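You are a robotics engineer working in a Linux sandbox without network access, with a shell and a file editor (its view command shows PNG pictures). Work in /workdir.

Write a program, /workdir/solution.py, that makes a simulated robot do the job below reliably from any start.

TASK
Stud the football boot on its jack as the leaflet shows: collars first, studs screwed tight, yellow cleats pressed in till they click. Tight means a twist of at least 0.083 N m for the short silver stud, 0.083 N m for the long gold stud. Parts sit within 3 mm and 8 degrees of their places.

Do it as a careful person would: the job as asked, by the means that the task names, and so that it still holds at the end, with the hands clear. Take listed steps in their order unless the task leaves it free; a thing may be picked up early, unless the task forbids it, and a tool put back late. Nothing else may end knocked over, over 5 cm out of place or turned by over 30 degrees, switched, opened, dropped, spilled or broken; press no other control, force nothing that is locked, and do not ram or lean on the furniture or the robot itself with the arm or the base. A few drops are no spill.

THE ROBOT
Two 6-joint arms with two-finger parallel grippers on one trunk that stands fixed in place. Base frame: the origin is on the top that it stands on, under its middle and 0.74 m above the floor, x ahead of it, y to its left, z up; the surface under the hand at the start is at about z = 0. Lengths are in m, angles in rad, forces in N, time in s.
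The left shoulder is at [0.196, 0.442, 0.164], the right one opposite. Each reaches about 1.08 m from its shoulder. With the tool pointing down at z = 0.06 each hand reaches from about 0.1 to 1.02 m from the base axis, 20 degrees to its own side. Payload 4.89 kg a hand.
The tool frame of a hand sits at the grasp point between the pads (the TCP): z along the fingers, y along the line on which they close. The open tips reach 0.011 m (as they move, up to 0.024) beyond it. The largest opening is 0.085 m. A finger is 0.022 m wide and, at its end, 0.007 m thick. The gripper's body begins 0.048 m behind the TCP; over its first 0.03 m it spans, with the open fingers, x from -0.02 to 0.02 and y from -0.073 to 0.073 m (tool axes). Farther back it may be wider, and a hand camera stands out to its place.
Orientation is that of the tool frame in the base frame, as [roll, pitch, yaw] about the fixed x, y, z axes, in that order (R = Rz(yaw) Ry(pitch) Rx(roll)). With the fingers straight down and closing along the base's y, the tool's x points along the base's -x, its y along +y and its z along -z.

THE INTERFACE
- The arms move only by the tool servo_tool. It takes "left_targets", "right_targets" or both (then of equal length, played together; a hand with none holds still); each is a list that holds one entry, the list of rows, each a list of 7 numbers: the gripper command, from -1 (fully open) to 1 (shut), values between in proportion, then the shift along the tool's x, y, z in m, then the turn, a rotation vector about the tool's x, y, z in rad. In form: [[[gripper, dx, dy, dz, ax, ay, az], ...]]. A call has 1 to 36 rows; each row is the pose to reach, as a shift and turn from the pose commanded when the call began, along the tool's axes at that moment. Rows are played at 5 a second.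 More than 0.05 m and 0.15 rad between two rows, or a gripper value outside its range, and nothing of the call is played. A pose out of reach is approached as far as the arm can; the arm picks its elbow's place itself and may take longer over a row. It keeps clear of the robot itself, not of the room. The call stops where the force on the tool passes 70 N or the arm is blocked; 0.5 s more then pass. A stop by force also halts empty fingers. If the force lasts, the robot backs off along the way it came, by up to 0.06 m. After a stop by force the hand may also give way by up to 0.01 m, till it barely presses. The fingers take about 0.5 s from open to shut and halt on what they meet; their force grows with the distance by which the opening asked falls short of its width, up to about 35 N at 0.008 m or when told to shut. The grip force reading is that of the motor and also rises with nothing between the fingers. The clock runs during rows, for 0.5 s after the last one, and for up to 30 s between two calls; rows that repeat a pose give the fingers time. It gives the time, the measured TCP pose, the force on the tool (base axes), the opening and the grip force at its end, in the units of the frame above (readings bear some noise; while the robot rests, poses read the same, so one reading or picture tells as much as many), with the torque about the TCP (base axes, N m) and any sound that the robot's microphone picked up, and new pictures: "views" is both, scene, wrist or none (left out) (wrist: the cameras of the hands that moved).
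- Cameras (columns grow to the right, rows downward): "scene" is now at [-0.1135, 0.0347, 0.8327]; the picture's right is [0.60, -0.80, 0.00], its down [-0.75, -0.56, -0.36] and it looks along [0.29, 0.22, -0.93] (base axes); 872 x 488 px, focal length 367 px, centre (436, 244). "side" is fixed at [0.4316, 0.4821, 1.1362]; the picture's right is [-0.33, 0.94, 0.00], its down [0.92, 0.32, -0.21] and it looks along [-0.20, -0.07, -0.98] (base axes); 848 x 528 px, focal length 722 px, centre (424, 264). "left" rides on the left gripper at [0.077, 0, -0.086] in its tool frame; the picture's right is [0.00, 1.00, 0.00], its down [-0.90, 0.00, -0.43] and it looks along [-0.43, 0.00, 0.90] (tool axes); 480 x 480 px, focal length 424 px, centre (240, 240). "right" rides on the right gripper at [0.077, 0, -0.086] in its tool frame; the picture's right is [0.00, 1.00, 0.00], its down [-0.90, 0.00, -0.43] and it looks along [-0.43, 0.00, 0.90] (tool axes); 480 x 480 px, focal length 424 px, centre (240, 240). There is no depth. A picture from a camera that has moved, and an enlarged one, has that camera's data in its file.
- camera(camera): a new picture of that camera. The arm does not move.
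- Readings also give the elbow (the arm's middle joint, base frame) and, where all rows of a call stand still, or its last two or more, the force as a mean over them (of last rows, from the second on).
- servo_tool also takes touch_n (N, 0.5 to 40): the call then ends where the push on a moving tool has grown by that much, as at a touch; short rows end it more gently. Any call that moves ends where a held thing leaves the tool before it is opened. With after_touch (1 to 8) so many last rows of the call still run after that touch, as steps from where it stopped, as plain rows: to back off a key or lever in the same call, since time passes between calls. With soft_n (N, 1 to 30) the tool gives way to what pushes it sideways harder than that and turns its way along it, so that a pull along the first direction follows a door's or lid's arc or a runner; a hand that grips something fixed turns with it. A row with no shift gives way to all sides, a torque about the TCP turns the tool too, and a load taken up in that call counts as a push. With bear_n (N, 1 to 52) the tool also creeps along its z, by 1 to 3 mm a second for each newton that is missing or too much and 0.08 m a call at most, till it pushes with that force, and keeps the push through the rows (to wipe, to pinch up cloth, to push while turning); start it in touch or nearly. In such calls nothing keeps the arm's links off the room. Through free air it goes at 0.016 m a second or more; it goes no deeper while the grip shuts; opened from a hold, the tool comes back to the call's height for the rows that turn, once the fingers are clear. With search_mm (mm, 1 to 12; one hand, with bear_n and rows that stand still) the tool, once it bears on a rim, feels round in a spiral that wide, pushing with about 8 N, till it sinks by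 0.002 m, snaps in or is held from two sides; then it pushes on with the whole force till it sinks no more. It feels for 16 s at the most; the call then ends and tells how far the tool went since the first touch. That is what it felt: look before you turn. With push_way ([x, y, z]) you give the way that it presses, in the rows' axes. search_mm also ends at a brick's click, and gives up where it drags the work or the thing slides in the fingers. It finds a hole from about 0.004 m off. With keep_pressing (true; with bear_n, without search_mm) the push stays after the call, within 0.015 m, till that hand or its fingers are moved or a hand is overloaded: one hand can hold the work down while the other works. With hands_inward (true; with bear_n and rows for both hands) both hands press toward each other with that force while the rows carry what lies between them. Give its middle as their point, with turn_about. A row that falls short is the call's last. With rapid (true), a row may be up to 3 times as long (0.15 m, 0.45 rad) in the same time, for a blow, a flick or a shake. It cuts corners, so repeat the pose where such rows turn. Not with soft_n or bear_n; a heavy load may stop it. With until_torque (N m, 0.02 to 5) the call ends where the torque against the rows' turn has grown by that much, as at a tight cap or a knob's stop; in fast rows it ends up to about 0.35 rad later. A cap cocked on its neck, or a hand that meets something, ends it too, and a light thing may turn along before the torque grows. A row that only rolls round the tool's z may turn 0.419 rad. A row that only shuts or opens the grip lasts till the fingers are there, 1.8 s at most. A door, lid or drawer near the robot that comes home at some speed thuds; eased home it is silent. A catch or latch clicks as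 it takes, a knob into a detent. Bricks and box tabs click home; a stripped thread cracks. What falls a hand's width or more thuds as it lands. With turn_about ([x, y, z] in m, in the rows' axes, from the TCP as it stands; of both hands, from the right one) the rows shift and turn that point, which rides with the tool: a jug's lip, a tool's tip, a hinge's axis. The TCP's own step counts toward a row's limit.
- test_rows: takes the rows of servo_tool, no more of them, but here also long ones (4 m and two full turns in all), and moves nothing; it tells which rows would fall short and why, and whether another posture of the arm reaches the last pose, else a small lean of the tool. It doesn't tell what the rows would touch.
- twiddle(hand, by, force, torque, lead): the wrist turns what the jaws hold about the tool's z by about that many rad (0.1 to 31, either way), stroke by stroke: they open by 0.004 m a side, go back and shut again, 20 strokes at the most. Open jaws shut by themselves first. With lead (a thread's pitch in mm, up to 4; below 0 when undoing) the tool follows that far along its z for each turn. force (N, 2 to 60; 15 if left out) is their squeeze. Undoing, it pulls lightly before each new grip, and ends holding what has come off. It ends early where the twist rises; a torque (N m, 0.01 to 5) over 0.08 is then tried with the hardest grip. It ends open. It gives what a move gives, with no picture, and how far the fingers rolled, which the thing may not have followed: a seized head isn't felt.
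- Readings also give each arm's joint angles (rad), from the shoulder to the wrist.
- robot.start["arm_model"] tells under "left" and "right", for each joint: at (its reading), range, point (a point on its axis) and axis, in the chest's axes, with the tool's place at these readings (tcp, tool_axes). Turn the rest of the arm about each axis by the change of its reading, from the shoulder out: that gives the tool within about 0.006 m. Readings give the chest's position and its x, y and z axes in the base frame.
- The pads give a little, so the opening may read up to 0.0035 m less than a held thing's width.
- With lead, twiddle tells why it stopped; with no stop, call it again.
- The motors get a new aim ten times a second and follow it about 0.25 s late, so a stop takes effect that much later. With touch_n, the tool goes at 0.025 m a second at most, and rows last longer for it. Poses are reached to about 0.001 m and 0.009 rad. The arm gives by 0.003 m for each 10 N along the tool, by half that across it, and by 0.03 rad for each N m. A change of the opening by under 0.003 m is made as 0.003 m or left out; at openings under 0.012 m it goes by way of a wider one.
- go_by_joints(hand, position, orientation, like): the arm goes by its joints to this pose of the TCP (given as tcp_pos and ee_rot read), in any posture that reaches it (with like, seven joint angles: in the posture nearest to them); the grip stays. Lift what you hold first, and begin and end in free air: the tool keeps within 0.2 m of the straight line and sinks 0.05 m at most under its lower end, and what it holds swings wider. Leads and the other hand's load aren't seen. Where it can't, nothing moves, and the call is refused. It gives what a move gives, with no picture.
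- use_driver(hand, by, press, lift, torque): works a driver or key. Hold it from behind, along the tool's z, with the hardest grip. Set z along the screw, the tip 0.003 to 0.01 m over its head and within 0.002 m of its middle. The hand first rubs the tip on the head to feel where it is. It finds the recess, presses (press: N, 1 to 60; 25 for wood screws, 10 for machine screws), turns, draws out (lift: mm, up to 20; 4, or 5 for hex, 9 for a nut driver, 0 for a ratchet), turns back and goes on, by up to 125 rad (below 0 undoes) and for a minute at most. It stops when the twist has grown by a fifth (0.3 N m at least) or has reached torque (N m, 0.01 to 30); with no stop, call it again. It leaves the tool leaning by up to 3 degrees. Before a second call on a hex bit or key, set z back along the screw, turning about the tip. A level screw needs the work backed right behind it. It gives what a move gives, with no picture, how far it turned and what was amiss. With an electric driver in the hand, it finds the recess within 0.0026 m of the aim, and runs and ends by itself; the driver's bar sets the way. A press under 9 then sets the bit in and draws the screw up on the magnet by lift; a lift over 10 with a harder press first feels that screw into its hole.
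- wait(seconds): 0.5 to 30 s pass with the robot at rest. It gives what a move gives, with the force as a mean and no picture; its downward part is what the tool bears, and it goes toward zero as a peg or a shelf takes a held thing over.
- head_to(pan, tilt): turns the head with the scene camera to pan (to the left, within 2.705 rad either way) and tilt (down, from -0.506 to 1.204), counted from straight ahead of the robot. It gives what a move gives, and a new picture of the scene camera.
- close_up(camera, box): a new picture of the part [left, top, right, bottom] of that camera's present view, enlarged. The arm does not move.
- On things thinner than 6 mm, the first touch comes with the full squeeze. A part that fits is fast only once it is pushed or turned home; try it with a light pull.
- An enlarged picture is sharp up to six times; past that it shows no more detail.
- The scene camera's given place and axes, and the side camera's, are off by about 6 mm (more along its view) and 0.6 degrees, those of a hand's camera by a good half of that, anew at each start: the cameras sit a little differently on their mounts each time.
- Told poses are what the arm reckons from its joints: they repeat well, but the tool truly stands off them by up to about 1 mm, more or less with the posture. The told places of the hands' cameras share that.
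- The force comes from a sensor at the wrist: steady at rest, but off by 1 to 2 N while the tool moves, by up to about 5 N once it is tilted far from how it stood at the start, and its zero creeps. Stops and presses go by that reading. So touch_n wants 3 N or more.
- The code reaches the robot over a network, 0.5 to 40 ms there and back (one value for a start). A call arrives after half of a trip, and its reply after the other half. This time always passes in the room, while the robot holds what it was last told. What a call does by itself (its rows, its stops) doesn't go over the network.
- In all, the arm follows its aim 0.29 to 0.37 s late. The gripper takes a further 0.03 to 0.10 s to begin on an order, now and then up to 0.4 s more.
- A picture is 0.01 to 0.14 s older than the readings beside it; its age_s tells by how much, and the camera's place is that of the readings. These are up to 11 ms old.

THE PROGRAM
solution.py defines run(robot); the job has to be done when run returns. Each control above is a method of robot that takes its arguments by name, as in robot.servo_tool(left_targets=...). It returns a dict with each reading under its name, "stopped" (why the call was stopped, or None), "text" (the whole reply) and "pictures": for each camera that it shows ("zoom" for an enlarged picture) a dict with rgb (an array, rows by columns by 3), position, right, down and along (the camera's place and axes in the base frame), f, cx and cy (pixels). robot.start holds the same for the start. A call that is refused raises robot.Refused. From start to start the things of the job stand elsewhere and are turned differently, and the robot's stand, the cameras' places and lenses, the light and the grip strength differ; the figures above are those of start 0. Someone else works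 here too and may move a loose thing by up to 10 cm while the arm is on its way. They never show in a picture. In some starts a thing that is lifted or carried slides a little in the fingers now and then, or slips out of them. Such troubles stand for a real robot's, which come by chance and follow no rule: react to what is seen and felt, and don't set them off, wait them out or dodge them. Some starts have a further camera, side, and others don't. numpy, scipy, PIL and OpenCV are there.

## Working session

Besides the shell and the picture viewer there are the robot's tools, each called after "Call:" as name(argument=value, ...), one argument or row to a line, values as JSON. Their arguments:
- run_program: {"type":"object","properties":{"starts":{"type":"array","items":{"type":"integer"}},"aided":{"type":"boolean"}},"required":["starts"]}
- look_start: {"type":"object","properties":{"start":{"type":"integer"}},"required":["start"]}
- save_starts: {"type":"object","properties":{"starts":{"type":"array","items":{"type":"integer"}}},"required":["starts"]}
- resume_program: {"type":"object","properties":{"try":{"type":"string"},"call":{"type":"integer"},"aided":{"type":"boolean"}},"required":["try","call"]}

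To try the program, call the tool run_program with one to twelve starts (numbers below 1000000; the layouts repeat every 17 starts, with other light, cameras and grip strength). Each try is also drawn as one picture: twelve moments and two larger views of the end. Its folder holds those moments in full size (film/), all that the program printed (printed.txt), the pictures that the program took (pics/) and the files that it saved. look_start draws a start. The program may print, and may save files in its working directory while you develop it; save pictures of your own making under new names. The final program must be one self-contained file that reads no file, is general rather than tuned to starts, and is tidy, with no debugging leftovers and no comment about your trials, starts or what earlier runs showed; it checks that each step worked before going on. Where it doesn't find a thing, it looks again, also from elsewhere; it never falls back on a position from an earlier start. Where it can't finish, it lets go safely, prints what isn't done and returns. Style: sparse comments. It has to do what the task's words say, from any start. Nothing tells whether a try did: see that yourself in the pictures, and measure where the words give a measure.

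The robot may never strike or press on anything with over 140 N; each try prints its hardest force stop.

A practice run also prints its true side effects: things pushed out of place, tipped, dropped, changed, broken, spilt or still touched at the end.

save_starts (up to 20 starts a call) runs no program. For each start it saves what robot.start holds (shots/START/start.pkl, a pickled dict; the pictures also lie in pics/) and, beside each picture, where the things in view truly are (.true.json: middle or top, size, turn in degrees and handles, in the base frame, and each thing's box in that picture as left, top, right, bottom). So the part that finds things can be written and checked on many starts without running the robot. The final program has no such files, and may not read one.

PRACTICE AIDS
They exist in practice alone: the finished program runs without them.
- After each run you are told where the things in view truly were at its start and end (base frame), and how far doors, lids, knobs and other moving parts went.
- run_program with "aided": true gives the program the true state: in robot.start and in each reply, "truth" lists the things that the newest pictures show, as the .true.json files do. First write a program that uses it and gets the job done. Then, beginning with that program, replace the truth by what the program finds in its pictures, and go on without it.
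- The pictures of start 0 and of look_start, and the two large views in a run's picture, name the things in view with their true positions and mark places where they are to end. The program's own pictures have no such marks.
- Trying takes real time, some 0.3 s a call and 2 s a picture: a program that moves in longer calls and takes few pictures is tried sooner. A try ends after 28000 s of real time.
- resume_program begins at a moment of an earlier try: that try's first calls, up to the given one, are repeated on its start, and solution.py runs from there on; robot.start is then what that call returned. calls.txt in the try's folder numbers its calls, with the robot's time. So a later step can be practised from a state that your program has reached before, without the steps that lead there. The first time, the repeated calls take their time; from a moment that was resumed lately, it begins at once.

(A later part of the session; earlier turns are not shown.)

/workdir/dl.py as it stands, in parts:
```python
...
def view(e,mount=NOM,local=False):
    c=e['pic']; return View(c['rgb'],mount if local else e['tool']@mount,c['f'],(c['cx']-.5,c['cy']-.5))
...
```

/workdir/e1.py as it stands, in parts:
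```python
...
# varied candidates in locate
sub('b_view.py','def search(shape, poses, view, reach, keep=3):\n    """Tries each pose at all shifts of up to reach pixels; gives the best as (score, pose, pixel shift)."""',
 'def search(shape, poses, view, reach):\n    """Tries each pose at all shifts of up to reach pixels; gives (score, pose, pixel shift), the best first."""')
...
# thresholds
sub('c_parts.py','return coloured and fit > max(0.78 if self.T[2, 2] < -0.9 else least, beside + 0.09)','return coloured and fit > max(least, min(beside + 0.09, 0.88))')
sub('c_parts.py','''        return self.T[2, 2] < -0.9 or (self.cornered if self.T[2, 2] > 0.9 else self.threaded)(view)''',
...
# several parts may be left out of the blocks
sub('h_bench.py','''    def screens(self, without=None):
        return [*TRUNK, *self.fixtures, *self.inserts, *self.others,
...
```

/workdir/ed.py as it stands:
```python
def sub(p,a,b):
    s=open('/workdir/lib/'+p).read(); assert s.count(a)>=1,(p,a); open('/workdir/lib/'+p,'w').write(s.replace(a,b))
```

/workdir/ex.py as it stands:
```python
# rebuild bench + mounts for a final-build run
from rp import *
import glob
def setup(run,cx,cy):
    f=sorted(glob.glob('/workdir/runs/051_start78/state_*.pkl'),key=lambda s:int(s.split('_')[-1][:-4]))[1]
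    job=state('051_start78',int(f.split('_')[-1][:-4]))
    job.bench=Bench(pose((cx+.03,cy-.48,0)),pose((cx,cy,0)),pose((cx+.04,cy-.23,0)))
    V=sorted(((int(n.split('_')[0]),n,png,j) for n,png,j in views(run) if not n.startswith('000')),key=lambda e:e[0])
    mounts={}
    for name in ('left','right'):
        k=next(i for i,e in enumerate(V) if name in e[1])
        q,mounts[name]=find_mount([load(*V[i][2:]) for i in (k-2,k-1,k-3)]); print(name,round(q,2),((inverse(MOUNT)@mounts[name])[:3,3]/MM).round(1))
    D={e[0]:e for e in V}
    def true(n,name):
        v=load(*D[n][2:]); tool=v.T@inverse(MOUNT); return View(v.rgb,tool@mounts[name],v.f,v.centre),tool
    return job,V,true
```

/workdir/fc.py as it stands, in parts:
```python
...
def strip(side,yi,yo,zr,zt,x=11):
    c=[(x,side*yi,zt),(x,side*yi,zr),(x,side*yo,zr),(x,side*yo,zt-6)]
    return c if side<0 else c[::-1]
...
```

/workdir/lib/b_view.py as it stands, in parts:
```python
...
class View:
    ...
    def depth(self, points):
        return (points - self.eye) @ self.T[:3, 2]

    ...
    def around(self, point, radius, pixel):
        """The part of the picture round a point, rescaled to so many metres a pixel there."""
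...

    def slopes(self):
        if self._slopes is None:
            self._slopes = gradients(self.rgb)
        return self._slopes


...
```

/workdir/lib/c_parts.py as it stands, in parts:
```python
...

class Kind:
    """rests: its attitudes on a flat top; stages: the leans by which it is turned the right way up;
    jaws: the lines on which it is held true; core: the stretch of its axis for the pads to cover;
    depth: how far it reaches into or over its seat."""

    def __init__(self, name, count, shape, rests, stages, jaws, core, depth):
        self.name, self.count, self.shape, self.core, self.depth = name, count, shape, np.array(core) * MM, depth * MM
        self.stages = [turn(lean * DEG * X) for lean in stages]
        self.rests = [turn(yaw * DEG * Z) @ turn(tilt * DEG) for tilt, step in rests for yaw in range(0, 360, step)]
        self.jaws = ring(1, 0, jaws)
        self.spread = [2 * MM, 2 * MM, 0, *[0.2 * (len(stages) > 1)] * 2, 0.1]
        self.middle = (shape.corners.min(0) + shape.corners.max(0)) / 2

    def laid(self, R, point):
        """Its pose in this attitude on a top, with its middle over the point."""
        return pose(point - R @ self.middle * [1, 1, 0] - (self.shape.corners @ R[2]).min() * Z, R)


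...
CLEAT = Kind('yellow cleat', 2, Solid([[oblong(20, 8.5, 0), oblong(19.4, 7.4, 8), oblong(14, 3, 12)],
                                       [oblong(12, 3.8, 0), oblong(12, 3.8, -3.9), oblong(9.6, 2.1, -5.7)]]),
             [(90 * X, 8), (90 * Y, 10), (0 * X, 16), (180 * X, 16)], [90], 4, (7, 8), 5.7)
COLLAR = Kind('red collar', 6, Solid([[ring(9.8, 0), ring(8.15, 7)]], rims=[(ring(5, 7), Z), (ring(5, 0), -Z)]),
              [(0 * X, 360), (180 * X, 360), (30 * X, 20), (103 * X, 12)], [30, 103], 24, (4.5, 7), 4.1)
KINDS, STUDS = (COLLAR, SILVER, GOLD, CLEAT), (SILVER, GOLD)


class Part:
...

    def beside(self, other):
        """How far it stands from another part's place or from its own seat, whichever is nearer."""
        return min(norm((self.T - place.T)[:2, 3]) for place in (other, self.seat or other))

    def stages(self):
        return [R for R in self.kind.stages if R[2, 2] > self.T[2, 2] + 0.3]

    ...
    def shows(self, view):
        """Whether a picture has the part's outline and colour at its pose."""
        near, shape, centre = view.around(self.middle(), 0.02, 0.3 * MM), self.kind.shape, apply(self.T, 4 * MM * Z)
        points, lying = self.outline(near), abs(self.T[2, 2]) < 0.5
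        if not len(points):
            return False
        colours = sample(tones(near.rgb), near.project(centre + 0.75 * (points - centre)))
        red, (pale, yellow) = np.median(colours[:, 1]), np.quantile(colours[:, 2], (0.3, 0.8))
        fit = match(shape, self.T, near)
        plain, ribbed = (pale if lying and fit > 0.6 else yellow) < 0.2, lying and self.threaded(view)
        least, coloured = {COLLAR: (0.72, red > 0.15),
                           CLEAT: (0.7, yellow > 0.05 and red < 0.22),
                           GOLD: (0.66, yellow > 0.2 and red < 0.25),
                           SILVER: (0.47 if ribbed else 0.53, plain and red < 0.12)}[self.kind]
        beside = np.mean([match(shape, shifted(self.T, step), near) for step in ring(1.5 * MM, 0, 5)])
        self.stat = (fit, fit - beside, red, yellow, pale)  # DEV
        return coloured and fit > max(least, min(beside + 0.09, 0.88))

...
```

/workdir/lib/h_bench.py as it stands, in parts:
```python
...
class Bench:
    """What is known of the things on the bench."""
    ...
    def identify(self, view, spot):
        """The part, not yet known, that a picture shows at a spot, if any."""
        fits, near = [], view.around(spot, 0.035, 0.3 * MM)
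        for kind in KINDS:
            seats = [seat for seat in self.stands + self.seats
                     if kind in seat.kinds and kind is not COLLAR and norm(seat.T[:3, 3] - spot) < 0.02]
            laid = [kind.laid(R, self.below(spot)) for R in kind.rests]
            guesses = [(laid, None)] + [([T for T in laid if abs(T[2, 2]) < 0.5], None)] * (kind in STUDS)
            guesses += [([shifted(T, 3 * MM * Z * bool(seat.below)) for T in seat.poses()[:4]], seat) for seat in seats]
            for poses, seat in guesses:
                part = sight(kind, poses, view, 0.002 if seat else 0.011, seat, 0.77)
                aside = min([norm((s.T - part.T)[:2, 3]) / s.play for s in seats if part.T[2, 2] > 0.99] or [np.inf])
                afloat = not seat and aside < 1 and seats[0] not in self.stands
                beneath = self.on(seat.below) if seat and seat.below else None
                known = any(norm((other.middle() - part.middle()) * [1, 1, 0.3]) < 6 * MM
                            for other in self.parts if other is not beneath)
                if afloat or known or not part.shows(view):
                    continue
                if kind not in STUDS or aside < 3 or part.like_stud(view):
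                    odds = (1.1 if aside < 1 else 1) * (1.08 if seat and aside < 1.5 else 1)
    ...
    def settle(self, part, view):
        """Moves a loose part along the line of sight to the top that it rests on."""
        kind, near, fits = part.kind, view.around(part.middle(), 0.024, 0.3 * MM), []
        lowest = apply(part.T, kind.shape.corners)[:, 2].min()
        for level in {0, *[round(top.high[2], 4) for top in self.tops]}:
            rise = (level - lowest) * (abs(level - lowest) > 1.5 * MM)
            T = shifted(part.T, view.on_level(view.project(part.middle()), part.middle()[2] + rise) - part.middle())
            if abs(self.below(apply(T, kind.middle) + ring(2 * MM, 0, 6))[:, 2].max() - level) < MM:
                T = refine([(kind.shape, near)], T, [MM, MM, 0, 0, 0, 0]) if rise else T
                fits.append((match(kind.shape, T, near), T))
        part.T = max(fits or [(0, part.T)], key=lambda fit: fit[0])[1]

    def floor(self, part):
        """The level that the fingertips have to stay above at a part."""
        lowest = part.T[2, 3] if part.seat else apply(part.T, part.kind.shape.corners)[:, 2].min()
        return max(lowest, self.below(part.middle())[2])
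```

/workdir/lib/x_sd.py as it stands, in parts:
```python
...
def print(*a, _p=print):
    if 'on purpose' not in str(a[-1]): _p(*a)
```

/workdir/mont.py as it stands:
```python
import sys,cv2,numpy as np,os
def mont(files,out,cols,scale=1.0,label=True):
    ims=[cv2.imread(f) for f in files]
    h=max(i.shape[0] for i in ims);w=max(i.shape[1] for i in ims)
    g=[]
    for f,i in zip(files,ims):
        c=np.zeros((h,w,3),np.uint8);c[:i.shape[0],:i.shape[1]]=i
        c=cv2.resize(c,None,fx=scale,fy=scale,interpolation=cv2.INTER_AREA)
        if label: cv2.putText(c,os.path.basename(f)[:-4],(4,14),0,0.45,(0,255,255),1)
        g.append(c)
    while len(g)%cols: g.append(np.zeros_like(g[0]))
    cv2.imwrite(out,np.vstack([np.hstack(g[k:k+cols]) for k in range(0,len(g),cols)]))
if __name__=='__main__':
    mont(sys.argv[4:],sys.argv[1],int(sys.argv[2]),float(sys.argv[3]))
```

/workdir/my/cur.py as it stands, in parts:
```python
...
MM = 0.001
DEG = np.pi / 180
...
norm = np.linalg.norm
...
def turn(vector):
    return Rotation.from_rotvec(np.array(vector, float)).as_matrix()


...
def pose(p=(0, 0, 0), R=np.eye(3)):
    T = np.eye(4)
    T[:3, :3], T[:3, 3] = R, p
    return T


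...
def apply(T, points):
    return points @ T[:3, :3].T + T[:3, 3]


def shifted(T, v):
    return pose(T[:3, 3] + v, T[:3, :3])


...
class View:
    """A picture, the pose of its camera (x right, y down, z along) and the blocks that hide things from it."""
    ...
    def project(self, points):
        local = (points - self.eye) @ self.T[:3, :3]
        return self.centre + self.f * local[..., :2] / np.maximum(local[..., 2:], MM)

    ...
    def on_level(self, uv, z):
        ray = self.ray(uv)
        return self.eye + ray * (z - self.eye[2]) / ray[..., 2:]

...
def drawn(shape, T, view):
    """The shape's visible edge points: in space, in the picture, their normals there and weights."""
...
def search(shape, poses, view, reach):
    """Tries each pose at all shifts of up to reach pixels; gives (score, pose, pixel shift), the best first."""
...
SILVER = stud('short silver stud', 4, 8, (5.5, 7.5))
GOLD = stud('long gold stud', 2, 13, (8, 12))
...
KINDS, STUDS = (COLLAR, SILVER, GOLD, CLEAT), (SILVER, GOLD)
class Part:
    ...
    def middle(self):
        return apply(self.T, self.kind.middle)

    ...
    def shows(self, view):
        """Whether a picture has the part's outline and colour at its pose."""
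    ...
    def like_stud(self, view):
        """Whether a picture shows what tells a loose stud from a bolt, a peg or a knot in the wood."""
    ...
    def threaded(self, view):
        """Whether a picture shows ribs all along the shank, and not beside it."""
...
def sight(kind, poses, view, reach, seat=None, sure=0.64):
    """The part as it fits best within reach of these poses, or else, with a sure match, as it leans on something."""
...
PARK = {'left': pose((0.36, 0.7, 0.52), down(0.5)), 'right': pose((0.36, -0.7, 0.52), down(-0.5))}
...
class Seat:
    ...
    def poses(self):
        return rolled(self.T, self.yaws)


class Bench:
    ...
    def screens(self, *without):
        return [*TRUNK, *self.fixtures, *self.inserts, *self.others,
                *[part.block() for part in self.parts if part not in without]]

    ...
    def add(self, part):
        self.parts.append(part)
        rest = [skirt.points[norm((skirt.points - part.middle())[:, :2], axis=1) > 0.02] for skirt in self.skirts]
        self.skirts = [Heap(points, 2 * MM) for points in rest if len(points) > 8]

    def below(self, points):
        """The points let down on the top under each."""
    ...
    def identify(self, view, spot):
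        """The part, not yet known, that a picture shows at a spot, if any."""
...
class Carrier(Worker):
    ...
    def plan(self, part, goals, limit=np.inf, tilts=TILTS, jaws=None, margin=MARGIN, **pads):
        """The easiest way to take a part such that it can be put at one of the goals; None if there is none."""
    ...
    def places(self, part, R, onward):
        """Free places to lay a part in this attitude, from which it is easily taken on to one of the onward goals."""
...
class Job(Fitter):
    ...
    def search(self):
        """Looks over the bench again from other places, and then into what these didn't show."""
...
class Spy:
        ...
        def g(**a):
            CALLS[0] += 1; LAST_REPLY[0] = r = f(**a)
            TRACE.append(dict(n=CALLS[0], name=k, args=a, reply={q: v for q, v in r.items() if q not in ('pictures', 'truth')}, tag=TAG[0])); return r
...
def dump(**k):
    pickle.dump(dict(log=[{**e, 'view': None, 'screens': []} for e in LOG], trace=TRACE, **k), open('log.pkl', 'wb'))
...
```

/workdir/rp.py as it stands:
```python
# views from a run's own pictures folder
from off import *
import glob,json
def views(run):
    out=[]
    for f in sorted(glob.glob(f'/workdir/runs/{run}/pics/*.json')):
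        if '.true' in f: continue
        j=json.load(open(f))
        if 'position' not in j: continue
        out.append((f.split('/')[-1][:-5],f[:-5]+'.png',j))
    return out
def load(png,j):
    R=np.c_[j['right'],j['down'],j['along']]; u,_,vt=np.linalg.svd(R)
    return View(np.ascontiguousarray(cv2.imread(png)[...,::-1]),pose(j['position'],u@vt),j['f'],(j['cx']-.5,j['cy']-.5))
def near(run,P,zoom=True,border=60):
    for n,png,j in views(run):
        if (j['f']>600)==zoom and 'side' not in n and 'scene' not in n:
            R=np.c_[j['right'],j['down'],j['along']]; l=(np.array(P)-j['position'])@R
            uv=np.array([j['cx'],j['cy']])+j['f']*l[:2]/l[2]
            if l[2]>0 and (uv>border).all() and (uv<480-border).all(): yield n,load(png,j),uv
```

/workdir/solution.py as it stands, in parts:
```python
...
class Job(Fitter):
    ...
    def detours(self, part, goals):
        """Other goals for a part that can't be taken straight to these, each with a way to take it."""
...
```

View /workdir/my/m158.png

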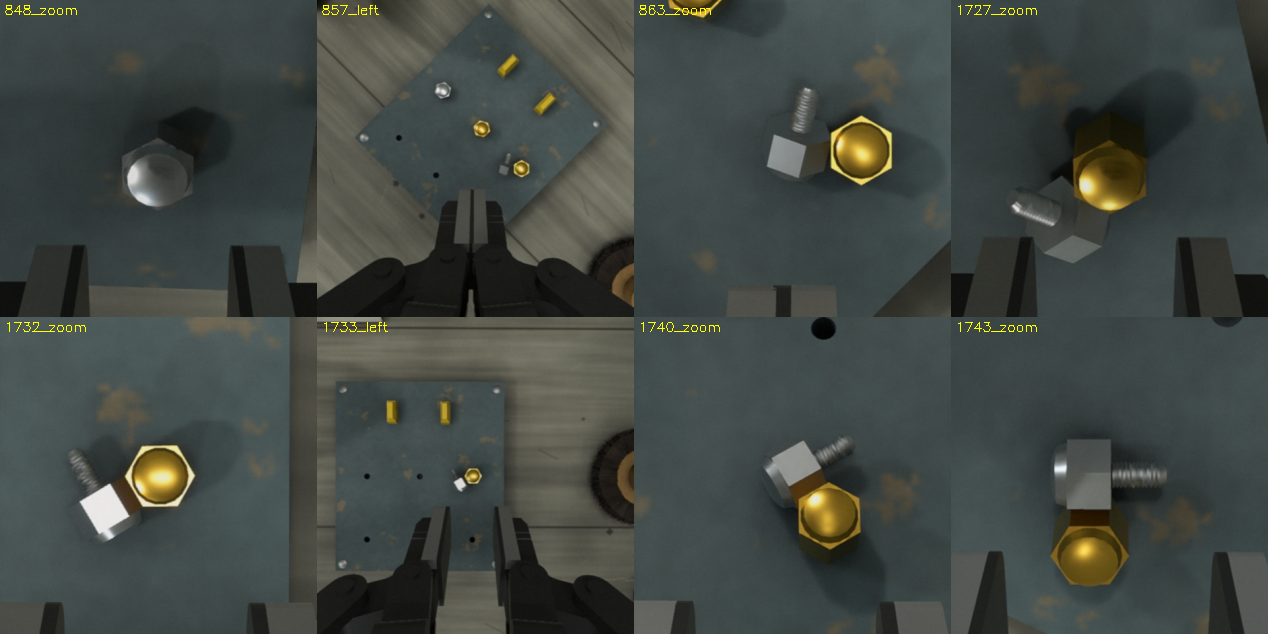

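```bash
cd /workdir && cat > e19.py <<'E'
from ex import *
job,V,true=setup('056_start158',.315,.54)
b=job.bench; rng=np.random.default_rng(0)
seat=min(b.stands,key=lambda s:norm(s.T[:2,3]-[.345,.010]))
v,_=true(863,'left'); g=sight(GOLD,seat.poses()[:4],v,.003,seat); b.parts=[g]; print(g.middle())
def rep(n,p,v):
    print(n,p.kind.name,p.T[2,:3].round(2),p.shows(v),np.round(getattr(p,'stat',0),2),p.kind in STUDS and (bool(p.like_stud(v)),bool(p.threaded(v))),(p.middle()/MM).round(1))
N=[int(n.split('_')[0]) for n,v,uv in near('056_start158',(.335,.022,.022),border=140) if 850<int(n.split('_')[0])<1745]
print(N); fs=[]
for n in N:
    v,tool=true(n,'left'); spot=v.on_level(np.array([240.,240]),.022); v.screens+=b.screens()
    print('spot',(spot/MM).round())
    laid=[SILVER.laid(R,b.below(spot)) for R in SILVER.rests]
    p=sight(SILVER,[T for T in laid if abs(T[2,2])<.5],v,.011,None,.77)
    rep(n,p,v); q=b.identify(v,spot); print('   ->',q and q.kind.name)
    img=v.rgb[...,::-1].copy()
    for u in drawn(p.kind.shape,p.T,v)[1]: cv2.circle(img,tuple(np.int32(u)),1,(0,0,255),-1)
    cv2.imwrite(f'my/d{n}.png',img); fs.append(f'my/d{n}.png')
import os; os.system('python3 mont.py my/m158.png 4 0.66 '+' '.join(fs))
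E
python3 e19.py
```

```text
left 0.88 [1.1 0.3 0.9]
right 0.66 [-3.1  2.4  5.5]
[0.3446 0.0092 0.0189]
[1134, 1727, 1732, 1740, 1743, 863]
spot [341.  24.  22.]
1134 short silver stud [-0.  1.  0.] False [0.59 0.11 0.1  0.58 0.56] (False, False) [352.5  15.6  22.5]
   -> long gold stud
spot [345.  10.  22.]
1727 short silver stud [0. 1. 0.] False [ 0.52  0.09 -0.02  0.3   0.02] (False, False) [335.3  20.4  22.5]
   -> long gold stud
spot [344.  10.  22.]
1732 short silver stud [0. 1. 0.] False 0 (False, False) [348.1  12.7  22.5]
   -> None
spot [337.  21.  22.]
1740 short silver stud [0. 1. 0.] True [ 0.66  0.25 -0.01  0.05  0.01] (True, True) [341.   23.2  22.5]
   -> short silver stud
spot [341.  22.  22.]
1743 short silver stud [0. 1. 0.] True [ 0.77  0.33 -0.03  0.02 -0.  ] (True, True) [341.1  22.5  22.5]
   -> long gold stud
spot [333.  18.  22.]
863 short silver stud [-0.  1.  0.] False 0 (False, False) [343.6  13.5  22.5]
   -> None
```

View /workdir/my/m158.png

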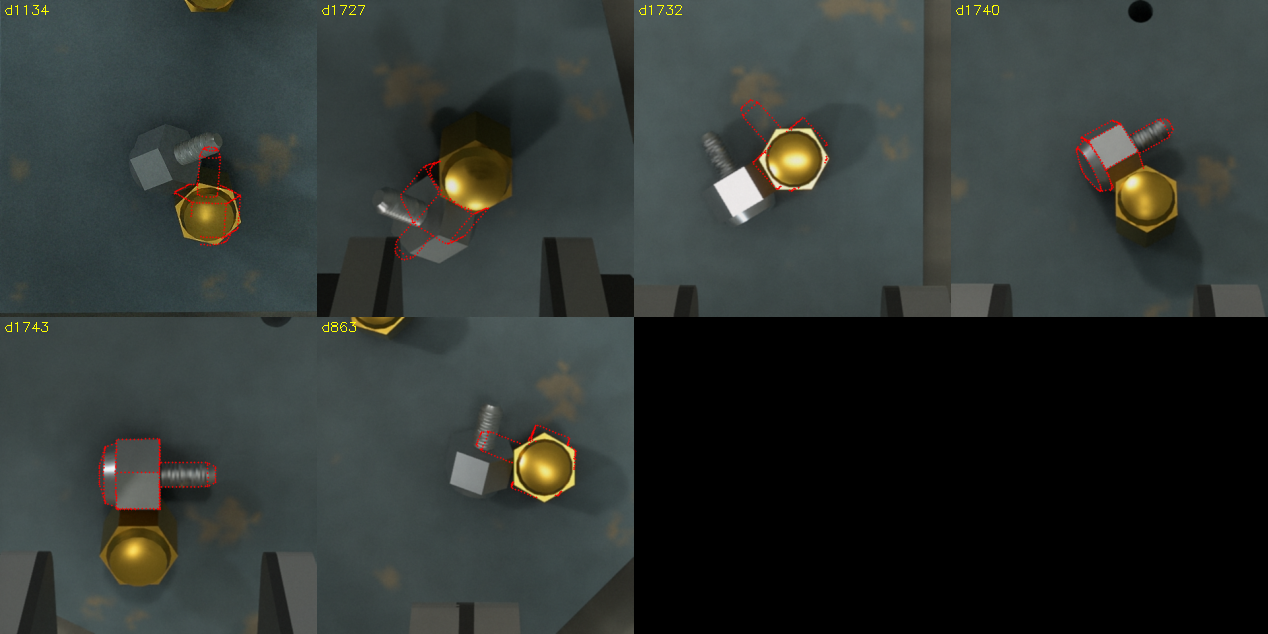

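```bash
cd /workdir && cat > e20.py <<'E'
from ex import *
job,V,true=setup('056_start158',.315,.54)
b=job.bench; rng=np.random.default_rng(0)
seat=min(b.stands,key=lambda s:norm(s.T[:2,3]-[.345,.010]))
v,_=true(863,'left'); g=sight(GOLD,seat.poses()[:4],v,.003,seat); b.parts=[g]
def rep(n,p,v):
    print(n,p.kind.name,p.T[2,:3].round(2),p.shows(v),np.round(getattr(p,'stat',0),2),p.kind in STUDS and (bool(p.like_stud(v)),bool(p.threaded(v))),(p.middle()/MM).round(1))
def without(v,solids):
    mask=np.zeros(v.rgb.shape[:2],np.uint8)
    for c in solids: cv2.fillConvexPoly(mask,cv2.convexHull(np.int32(v.project(c))),1)
    return View(cv2.inpaint(v.rgb,cv2.dilate(mask,np.ones((11,11),np.uint8)),3,cv2.INPAINT_TELEA),v.T,v.f,v.centre,v.screens)
fs=[]
for n,h in ((863,'left'),(1134,'right'),(1727,'left'),(1732,'left'),(1740,'left'),(1743,'left')):
    v,tool=true(n,h); spot=v.on_level(np.array([240.,240]),.022); v.screens+=b.screens()
    c=apply(g.T,GOLD.shape.corners); w=without(v,[c[c[:,2]>.0155]])
    for tilts in ((90,),(118,)):
        laid=[SILVER.laid(turn(y*DEG*Z)@turn(t*DEG*X),b.below(spot)) for y in range(0,360,8) for t in tilts]
        p=sight(SILVER,laid,w,.011,None,.6)
        rep(n,p,v)
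        img=w.rgb[...,::-1].copy()
        for u in drawn(p.kind.shape,p.T,v)[1]: cv2.circle(img,tuple(np.int32(u)),1,(0,0,255),-1)
        cv2.imwrite(f'my/d{n}_{tilts[0]}.png',img); fs.append(f'my/d{n}_{tilts[0]}.png')
import os; os.system('python3 mont.py my/m158.png 4 0.6 '+' '.join(fs))
E
python3 e20.py
```

```text
left 0.88 [1.1 0.3 0.9]
right 0.66 [-3.1  2.4  5.5]
863 short silver stud [-0.  1.  0.] True [ 0.52  0.1  -0.02  0.05 -0.01] (True, True) [338.   20.   22.5]
863 short silver stud [ 0.    0.88 -0.47] True [ 0.63  0.22 -0.02  0.01 -0.01] (True, True) [338.1  22.1  25.4]
1134 short silver stud [0. 1. 0.] True [ 0.57  0.1  -0.06  0.01 -0.01] (False, False) [347.5  16.1  22.5]
1134 short silver stud [ 0.    0.88 -0.47] True [ 0.67  0.22 -0.07 -0.01 -0.03] (False, False) [339.7  23.5  25.4]
1727 short silver stud [0. 1. 0.] False [ 0.47  0.07 -0.06  0.28 -0.  ] (False, False) [344.8  17.2  22.5]
1727 short silver stud [ 0.    0.88 -0.47] True [ 0.64  0.23 -0.03  0.03  0.01] (False, False) [337.6  22.5  25.4]
1732 short silver stud [ 0.33  0.94 -0.02] True [0.7  0.24 0.01 0.04 0.  ] (False, False) [341.8  21.1  22.5]
1732 short silver stud [-0.    0.88 -0.47] False [0.54 0.09 0.01 0.03 0.  ] (False, False) [339.6  15.5  25.4]
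1740 short silver stud [0. 1. 0.] True [ 0.66  0.25 -0.01  0.05  0.01] (True, True) [341.   23.2  22.5]
1740 short silver stud [ 0.    0.88 -0.47] True [ 0.53  0.11 -0.01  0.19  0.01] (True, True) [341.6  21.4  25.4]
1743 short silver stud [0. 1. 0.] True [ 0.77  0.34 -0.03  0.02 -0.  ] (True, True) [341.   22.5  22.5]
1743 short silver stud [ 0.    0.88 -0.47] True [ 0.58  0.16 -0.03  0.02 -0.  ] (True, True) [340.8  24.2  25.4]
```

View /workdir/my/m158.png

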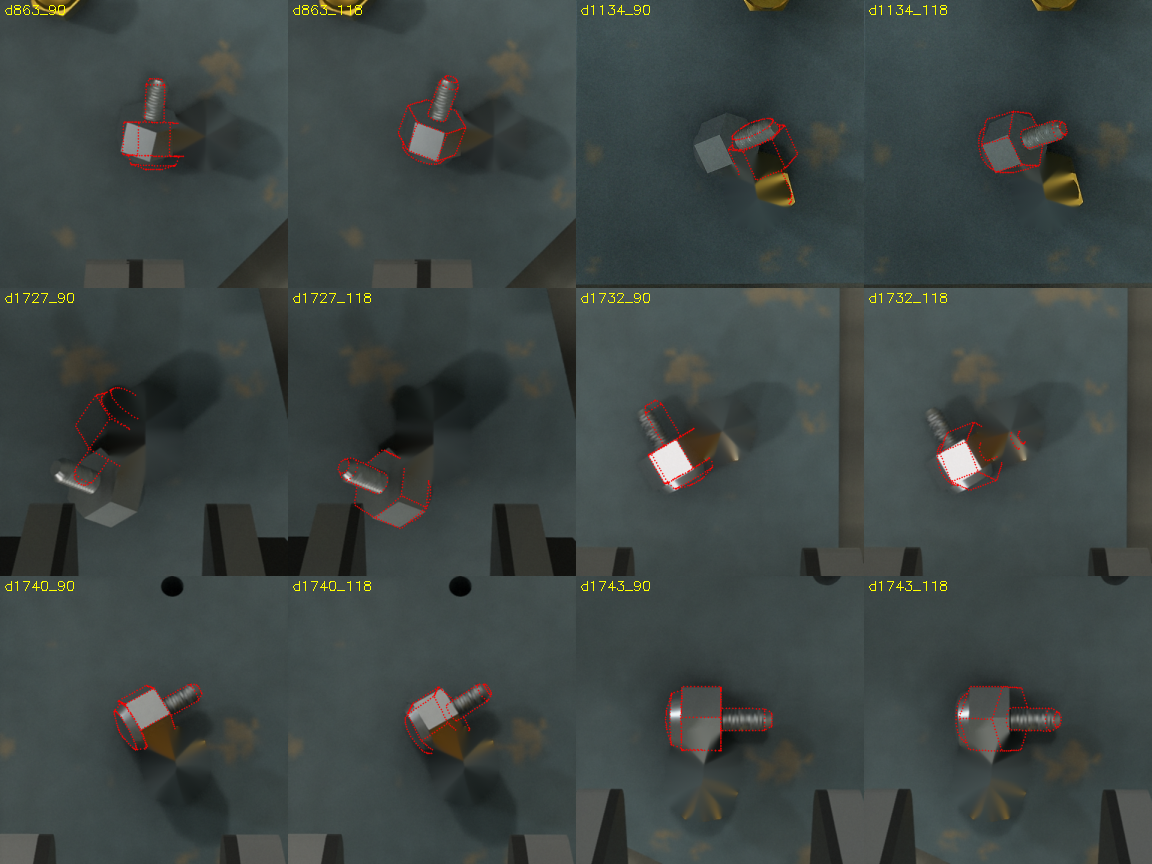

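```bash
cd /workdir && grep -n "rests" lib/[a-w]_*.py | cut -c1-150; nproc; python3 - <<'E'
from ed import sub
sub('b_view.py', """    def slopes(self):
""", """    def without(self, things):
        \"\"\"The picture with some things, each given by its corners, painted over.\"\"\"
        mask = np.zeros(self.rgb.shape[:2], np.uint8)
        for corners in things:
            cv2.fillConvexPoly(mask, cv2.convexHull(np.int32(self.project(corners))), 1)
        rgb = cv2.inpaint(self.rgb, cv2.dilate(mask, np.ones((11, 11), np.uint8)), 3, cv2.INPAINT_TELEA)
        return View(rgb, self.T, self.f, self.centre, self.screens)

    def slopes(self):
""")
sub('c_parts.py', """class Kind:
""", """def attitudes(tilt, step):
    return [turn(yaw * DEG * Z) @ turn(tilt * DEG) for yaw in range(0, 360, step)]


class Kind:
""")
sub('c_parts.py', "self.rests = [turn(yaw * DEG * Z) @ turn(tilt * DEG) for tilt, step in rests for yaw in range(0, 360, step)]",
 "self.rests = [R for tilt, step in rests for R in attitudes(tilt, step)]")
sub('c_parts.py', """KINDS, STUDS = (COLLAR, SILVER, GOLD, CLEAT), (SILVER, GOLD)
""", """KINDS, STUDS = (COLLAR, SILVER, GOLD, CLEAT), (SILVER, GOLD)
ON_FLAT, ON_CHAMFER = attitudes(90 * X, 8), attitudes(117 * X, 8)
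""")
sub('c_parts.py', """    def beside(self, other):
""", """    def corners(self):
        return apply(self.T, self.kind.shape.corners)

    def beside(self, other):
""")
sub('h_bench.py', """        fits, near = [], view.around(spot, 0.035, 0.3 * MM)
""", """        fits, near, below = [], view.around(spot, 0.035, 0.3 * MM), self.below(spot)
        bare = view.without(part.corners() for part in self.parts if norm(part.middle() - spot) < 0.05)
""")
sub('h_bench.py', """            laid = [kind.laid(R, self.below(spot)) for R in kind.rests]
            guesses = [(laid, None)] + [([T for T in laid if abs(T[2, 2]) < 0.5], None)] * (kind in STUDS)
            guesses += [([shifted(T, 3 * MM * Z * bool(seat.below)) for T in seat.poses()[:4]], seat) for seat in seats]
            for poses, seat in guesses:
                part = sight(kind, poses, view, 0.002 if seat else 0.011, seat, 0.77)
""", """            loose = [(kind.rests, view)] + [(ON_FLAT, bare), (ON_CHAMFER, bare)] * (kind in STUDS)
            guesses = [([kind.laid(R, below) for R in rests], None, picture) for rests, picture in loose]
            guesses += [([shifted(T, 3 * MM * Z * bool(seat.below)) for T in seat.poses()[:4]], seat, view)
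                        for seat in seats]
            for poses, seat, picture in guesses:
                part = sight(kind, poses, picture, 0.002 if seat else 0.011, seat, 0.77)
""")
E
grep -n "apply(part.T, part.kind.shape.corners)\|apply(part.T, kind.shape.corners)" lib/[a-w]_*.py | cut -c1-170
sed -i 's/apply(part\.T, part\.kind\.shape\.corners)/part.corners()/; s/apply(part\.T, kind\.shape\.corners)/part.corners()/' lib/[a-w]_*.py
cat > e21.py <<'E'
import os; os.environ['OMP_NUM_THREADS']='1'; os.environ['OPENBLAS_NUM_THREADS']='1'
from rp import *
from multiprocessing import Pool
cv2.setNumThreads(1)
R={'056_start158':(.315,.54),'056_start157':(.365,.29),'059_start155':(.315,.49),'056_start156':(.315,.24),'056_start159':(.315,.44),'056_start160':(.315,.24),'056_start155':(.315,.49),'053_start151':(.365,.34)}
def one(a):
    run,n,png,j=a; cx,cy=R[run]
    b=Bench(pose((cx+.03,cy-.48,0)),pose((cx,cy,0)),pose((cx+.04,cy-.23,0)))
    v=load(png,j); spot=v.on_level(np.array([240.,240]),.124)
    if b.below(spot)[2]<.1:
        spot=v.on_level(np.array([240.,240]),.022)
        if b.below(spot)[2]<.014: spot=v.on_level(np.array([240.,240]),.006)
    if v.depth(spot)<.175: return None
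    p=b.identify(v,spot)
    if not p: return run,n,None
    p.shows(v)
    return run,n,p.kind.name,round(float(p.T[2,2]),2),np.round(p.stat,2),(p.middle()/MM).round()
A=[(r,n,png,j) for r in R for n,png,j in views(r) if 'zoom' in n and j['position'][2]>.19]
with Pool() as P: O=[o for o in P.map(one,A,4) if o]
pickle.dump(O,open('my/e21.pkl','wb'))
print(len(O),sum(o[2] is None for o in O))
for o in O:
    if o[2] and 'stud' in o[2] and -.8<o[3]<-.2: print(o)
E
time timeout 560 python3 e21.py
```

```text
lib/c_parts.py:7:    """rests: its attitudes on a flat top; stages: the leans by which it is turned the right way up;
lib/c_parts.py:11:    def __init__(self, name, count, shape, rests, stages, jaws, core, depth):
lib/c_parts.py:14:        self.rests = [turn(yaw * DEG * Z) @ turn(tilt * DEG) for tilt, step in rests for yaw in range(0, 360, step)]
lib/h_bench.py:112:            laid = [kind.laid(R, self.below(spot)) for R in kind.rests]
lib/h_bench.py:138:        """Moves a loose part along the line of sight to the top that it rests on."""
lib/k_carry.py:78:            poses += [kind.laid(R, self.bench.below(part.middle())) for R in kind.rests if abs(R[2, 2]) > 0.99]
2
lib/h_bench.py:142:        lowest = apply(part.T, kind.shape.corners)[:, 2].min()
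lib/h_bench.py:153:        lowest = part.T[2, 3] if part.seat else apply(part.T, part.kind.shape.corners)[:, 2].min()
lib/k_carry.py:129:        corners, others = apply(part.T, part.kind.shape.corners), self.bench.blocks(part)
lib/m_job.py:56:                block.trim(apply(part.T, part.kind.shape.corners))
837 583
('056_start158', '1151_zoom', 'short silver stud', -0.45, array([0.5 , 0.09, 0.  , 0.06, 0.04]), array([ 303., -167.,    9.]))
real	9m8.374s
user	17m31.639s
sys	0m28.674s
```

```bash
cd /workdir && python3 - <<'E'
import pickle,os
O=pickle.load(open('my/e21.pkl','rb')); fs=[]
for o in O:
    if o[2] and 'silver' in o[2] and (o[4][0]<.61 or o[4][1]<.15):
        print(o); fs.append(f'runs/{o[0]}/pics/{o[1]}.png')
os.system('python3 mont.py my/m158.png 6 0.42 '+' '.join(fs[:24]))
print(sum(1 for o in O if o[2] and 'silver' in o[2]))
E
```

```text
('056_start158', '1151_zoom', 'short silver stud', -0.45, array([0.5 , 0.09, 0.  , 0.06, 0.04]), array([ 303., -167.,    9.]))
('056_start158', '1166_zoom', 'short silver stud', 1.0, array([ 0.91,  0.09, -0.01,  0.02,  0.  ]), array([381., 272., 128.]))
('056_start158', '117_zoom', 'short silver stud', 0.0, array([ 0.58,  0.19, -0.  ,  0.04,  0.  ]), array([234., 264.,   6.]))
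('056_start158', '1285_zoom', 'short silver stud', 1.0, array([ 0.89,  0.09, -0.01,  0.02,  0.  ]), array([381., 272., 128.]))
('056_start158', '308_zoom', 'short silver stud', 0.0, array([ 0.58,  0.25, -0.01,  0.06,  0.02]), array([193., -88.,   6.]))
('056_start158', '924_zoom', 'short silver stud', 1.0, array([ 0.91,  0.08, -0.01,  0.02,  0.  ]), array([381., 276., 128.]))
('056_start158', '925_zoom', 'short silver stud', 1.0, array([ 0.91,  0.08, -0.01,  0.02,  0.01]), array([381., 276., 128.]))
('056_start158', '945_zoom', 'short silver stud', 1.0, array([ 0.9 ,  0.11, -0.01,  0.01,  0.01]), array([329., 273., 128.]))
('056_start157', '129_zoom', 'short silver stud', 0.0, array([ 0.56,  0.2 , -0.02,  0.03, -0.  ]), array([242.,  51.,   6.]))
('056_start157', '132_zoom', 'short silver stud', 0.0, array([ 0.56,  0.16, -0.03,  0.03,  0.  ]), array([307., -45.,   6.]))
('059_start155', '166_zoom', 'short silver stud', 0.0, array([ 0.6 ,  0.21, -0.01,  0.03,  0.  ]), array([200.,  79.,   6.]))
('056_start159', '105_zoom', 'short silver stud', 0.0, array([0.55, 0.18, 0.01, 0.09, 0.  ]), array([242., 128.,   6.]))
('056_start159', '118_zoom', 'short silver stud', 0.0, array([0.58, 0.22, 0.01, 0.09, 0.  ]), array([137.,   4.,   6.]))
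('056_start159', '310_zoom', 'short silver stud', 0.0, array([0.6 , 0.22, 0.  , 0.09, 0.01]), array([148., 113.,   6.]))
('056_start160', '101_zoom', 'short silver stud', 0.0, array([0.59, 0.23, 0.01, 0.07, 0.03]), array([ 212., -110.,    6.]))
('056_start160', '103_zoom', 'short silver stud', 0.0, array([0.59, 0.2 , 0.01, 0.08, 0.03]), array([216.,  18.,   6.]))
('056_start155', '365_zoom', 'short silver stud', 0.0, array([ 0.6 ,  0.25, -0.01,  0.05,  0.  ]), array([ 144., -140.,    6.]))
('056_start155', '563_zoom', 'short silver stud', 0.0, array([ 0.47,  0.1 , -0.  ,  0.04,  0.02]), array([331., 257., 124.]))
('053_start151', '107_zoom', 'short silver stud', 0.0, array([ 0.56,  0.17, -0.01,  0.04, -0.  ]), array([238.,  79.,   6.]))
('053_start151', '1137_zoom', 'short silver stud', 1.0, array([ 0.92,  0.14, -0.03,  0.01,  0.  ]), array([ 394., -141.,   16.]))
('053_start151', '1250_zoom', 'short silver stud', 1.0, array([ 0.78,  0.11, -0.03, -0.  , -0.01]), array([ 400., -141.,   16.]))
('053_start151', '1264_zoom', 'short silver stud', 1.0, array([ 0.86,  0.11, -0.03,  0.01, -0.01]), array([396., -89.,  16.]))
('053_start151', '1343_zoom', 'short silver stud', 1.0, array([ 0.86,  0.12, -0.03,  0.01, -0.01]), array([ 396., -139.,   16.]))
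('053_start151', '593_zoom', 'short silver stud', 1.0, array([ 0.86,  0.12, -0.03,  0.  , -0.01]), array([332., -94.,  27.]))
('053_start151', '605_zoom', 'short silver stud', 1.0, array([ 0.86,  0.12, -0.03,  0.  , -0.01]), array([332., -94.,  27.]))
84
```

View /workdir/my/m158.png

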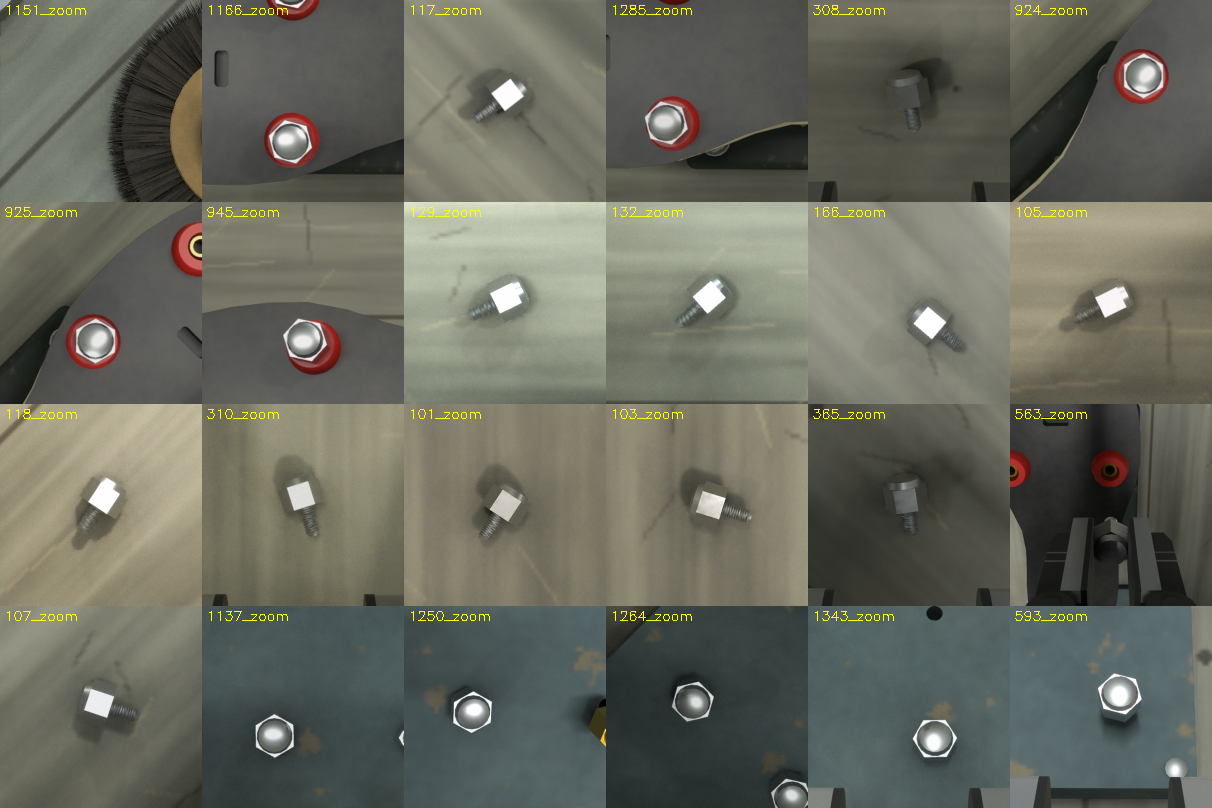

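```bash
cd /workdir && cat runs/0[2345]*/notes.txt | grep "recheck short" | python3 -c "
import sys,re,numpy as np
for l in sys.stdin:
    m=re.search(r'\[([^\]]*)\]',l)
    try: a=[float(x) for x in m.group(1).split(',')]
    except: continue
    if len(a)==5 and (a[0]<58 or a[1]<14): print(l.strip())
"; grep -n "0\.4[5-9] if\|0\.5[0-9]" lib_bak_0{30,34,38,41,46,50}/c_parts.py | grep SILVER | cut -c1-160
```

```text
142 recheck short s [15.,2.,0.,6.,100.] [2.4,4.7,0.] 7.52
260 recheck short s [14.,3.,3.,12.,100.] [-4.1,-4.2,0.] 9.80
379 recheck short s [57.,17.,-4.,1.,100.] [0.5,-0.3,0.] 16.01
771 recheck short s [56.,16.,-4.,-1.,100.] [-0.8,0.3,0.] 0.08
995 recheck short s [54.,14.,-5.,-1.,100.] [0.4,0.6,0.] 1.09
997 recheck short s [55.,15.,-4.,-1.,100.] [0.1,-0.1,0.] 0.06
1221 recheck short s [53.,14.,-5.,-2.,100.] [0.1,0.4,0.] 0.66
195 recheck short s [55.,23.,3.,9.,100.] [-0.2,0.3,-0.] 0.18
251 recheck short s [10.,1.,2.,8.,100.] [8.5,-1.2,-0.] 7.70
239 recheck short s [10.,1.,1.,8.,100.] [0.7,-2.5,-0.] 7.86
173 recheck short s [16.,3.,-0.,4.,100.] [-1.2,0.,-0.] 0.96
528 recheck short s [24.,5.,-8.,-5.,100.] [-3.5,0.1,-0.] 9.74
221 recheck short s [55.,18.,0.,9.,100.] [-0.7,-0.2,0.] 0.14
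179 recheck short s [42.,7.,-9.,-6.,100.] [8.6,-0.7,0.] 6.37
1081 recheck short s [67.,12.,57.,35.,100.] [-3.,4.9,-0.] 12.26
133 recheck short s [17.,3.,2.,8.,8.] [7.3,-0.4,-0.] 2.07
194 recheck short s [54.,23.,1.,11.,8.] [-0.3,0.3,-0.] 0.23
159 recheck short s [14.,3.,-9.,-2.,-2.] [0.8,4.6,-0.] 2.35
124 recheck short s [57.,21.,0.,10.,5.] [0.1,0.2,-0.] 0.23
176 recheck short s [12.,2.,-8.,-1.,-1.] [-0.3,-1.7,-0.] 7.68
383 recheck short s [56.,23.,-1.,4.,2.] [0.1,-0.7,-0.] 0.14
1025 recheck short s [76.,13.,-2.,-0.,-1.] [1.,-0.2,-0.] 3.25
438 recheck short s [35.,6.,-5.,7.,-2.] [-3.8,8.3,-0.] 2.19
lib_bak_030/c_parts.py:72:                           SILVER: (0.53, yellow < 0.2 and red < 0.12)}[self.kind]
lib_bak_034/c_parts.py:72:                           SILVER: (0.53, yellow < 0.2 and red < 0.12)}[self.kind]
lib_bak_038/c_parts.py:78:                           SILVER: (0.53, plain and red < 0.12)}[self.kind]
lib_bak_041/c_parts.py:78:                           SILVER: (0.53, plain and red < 0.12)}[self.kind]
lib_bak_046/c_parts.py:78:                           SILVER: (0.47 if ribbed else 0.53, plain and red < 0.12)}[self.kind]
lib_bak_050/c_parts.py:78:                           SILVER: (0.47 if ribbed else 0.53, plain and red < 0.12)}[self.kind]
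```

```bash
cd /workdir && python3 - <<'E'
from ed import sub
sub('c_parts.py', "return coloured and fit > max(least, min(beside + 0.09, 0.88))", "return coloured and fit > max(least, min(beside + (0.09 if fit > 0.6 else 0.115), 0.88))")
E
cat > e20.py <<'E'
from ex import *
job,V,true=setup('056_start158',.315,.54)
b=job.bench
seat=min(b.stands,key=lambda s:norm(s.T[:2,3]-[.345,.010]))
v,_=true(863,'left'); g=sight(GOLD,seat.poses()[:4],v,.003,seat); b.parts=[g]
for n,h in ((863,'left'),(1134,'right'),(1732,'left'),(1740,'left')):
    v,tool=true(n,h); spot=v.on_level(np.array([240.,240]),.022); v.screens+=b.screens()
    t=time.time(); p=b.identify(v,spot); print(n,p and (p.kind.name,p.T[2,2].round(2),(p.middle()/MM).round(1),p.stat),time.time()-t)
    if n==863: q=p
b.add(q)
for h in job.hands: h.aim=PARK[h.name]; h.part=None
goals=job.goals(b.stands,q)
for R in q.stages(): goals=job.places(q,R,goals)
pl=job.plan(q,goals); print(len(q.stages()),len(goals),pl and (pl.cost,pl.width))
E
python3 e20.py
```

```text
left 0.88 [1.1 0.3 0.9]
right 0.66 [-3.1  2.4  5.5]
863 ('short silver stud', np.float64(-0.45), array([338. ,  22. ,  25.3]), (np.float64(0.624281806341061), np.float64(0.2109154186030997), np.float32(-0.023141036), np.float64(0.013492161966860285), np.float64(-0.01223774654790759))) 3.3803372383117676
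1134 None 2.8571760654449463
1732 None 2.7869205474853516
1740 ('short silver stud', np.float64(0.0), array([341. ,  23.2,  22.5]), (np.float64(0.6627793327297264), np.float64(0.252362611346444), np.float32(-0.008084822), np.float64(0.04922643974423408), np.float64(0.008615961205214262))) 3.29066801071167
1 40 None
```

```bash
cd /workdir && cat >> e20.py <<'E'
for goals2,ways in job.detours(q,goals):
    t=time.time(); pl=job.plan(q,goals2,**ways); print(list(ways),len(goals2),pl and (round(pl.cost,1),pl.width),round(time.time()-t,1))
    if pl: break
E
python3 e20.py | tail -4; sed -n '/^def any_ways/,/^def /p' lib/i_plans.py; cp -r lib lib_bak_060b; python3 fin.py /workdir/solution.py && cp solution.py my/final_060.py && grep -nE "note\(|DEV|pickle|open\(|truth|traceback" solution.py; awk 'length>120' solution.py
```

```text
1740 ('short silver stud', np.float64(0.0), array([341. ,  23.2,  22.5]), (np.float64(0.6627793327297264), np.float64(0.252362611346444), np.float32(-0.008084822), np.float64(0.04922643974423408), np.float64(0.008615961205214262))) 3.396294116973877
1 40 None
[] 40 None 0.1
['jaws'] 40 (np.float64(3.7), np.float64(0.02175457080373977)) 0.3
def any_ways(part):
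    """Ever rougher ways to take a part that is only to be moved: with the pads' edge, askew, in a narrow gap."""
    start, edges = np.arctan2(part.T[1, 2], part.T[0, 2]), np.array([-8.5, -5, 5, 8.5]) * MM
    square, askew = ([part.T[:3, :3].T @ turn((start + yaw * DEG) * Z) @ turn(lean * DEG * Y)[:, 0]
                      for yaw in range(0, 360, step) for lean in (0, -10, 10)] for step in (90, 15))
    pads = ({}, dict(offsets=edges), dict(offsets=[0, *edges], core=np.array([2, 3]) * MM))
    ways = [{}, *[dict(jaws=jaws, **pad) for jaws in (square, askew) for pad in pads]]
    return ways + [dict(way, margin=margin) for margin in (0.5 * MM, -1.5 * MM) for way in ways[-3:]]


def probes(tool):
2072 lines
unused local edges eye
unused global _
unused global _
unused global _
unused global _
undefined set()
```

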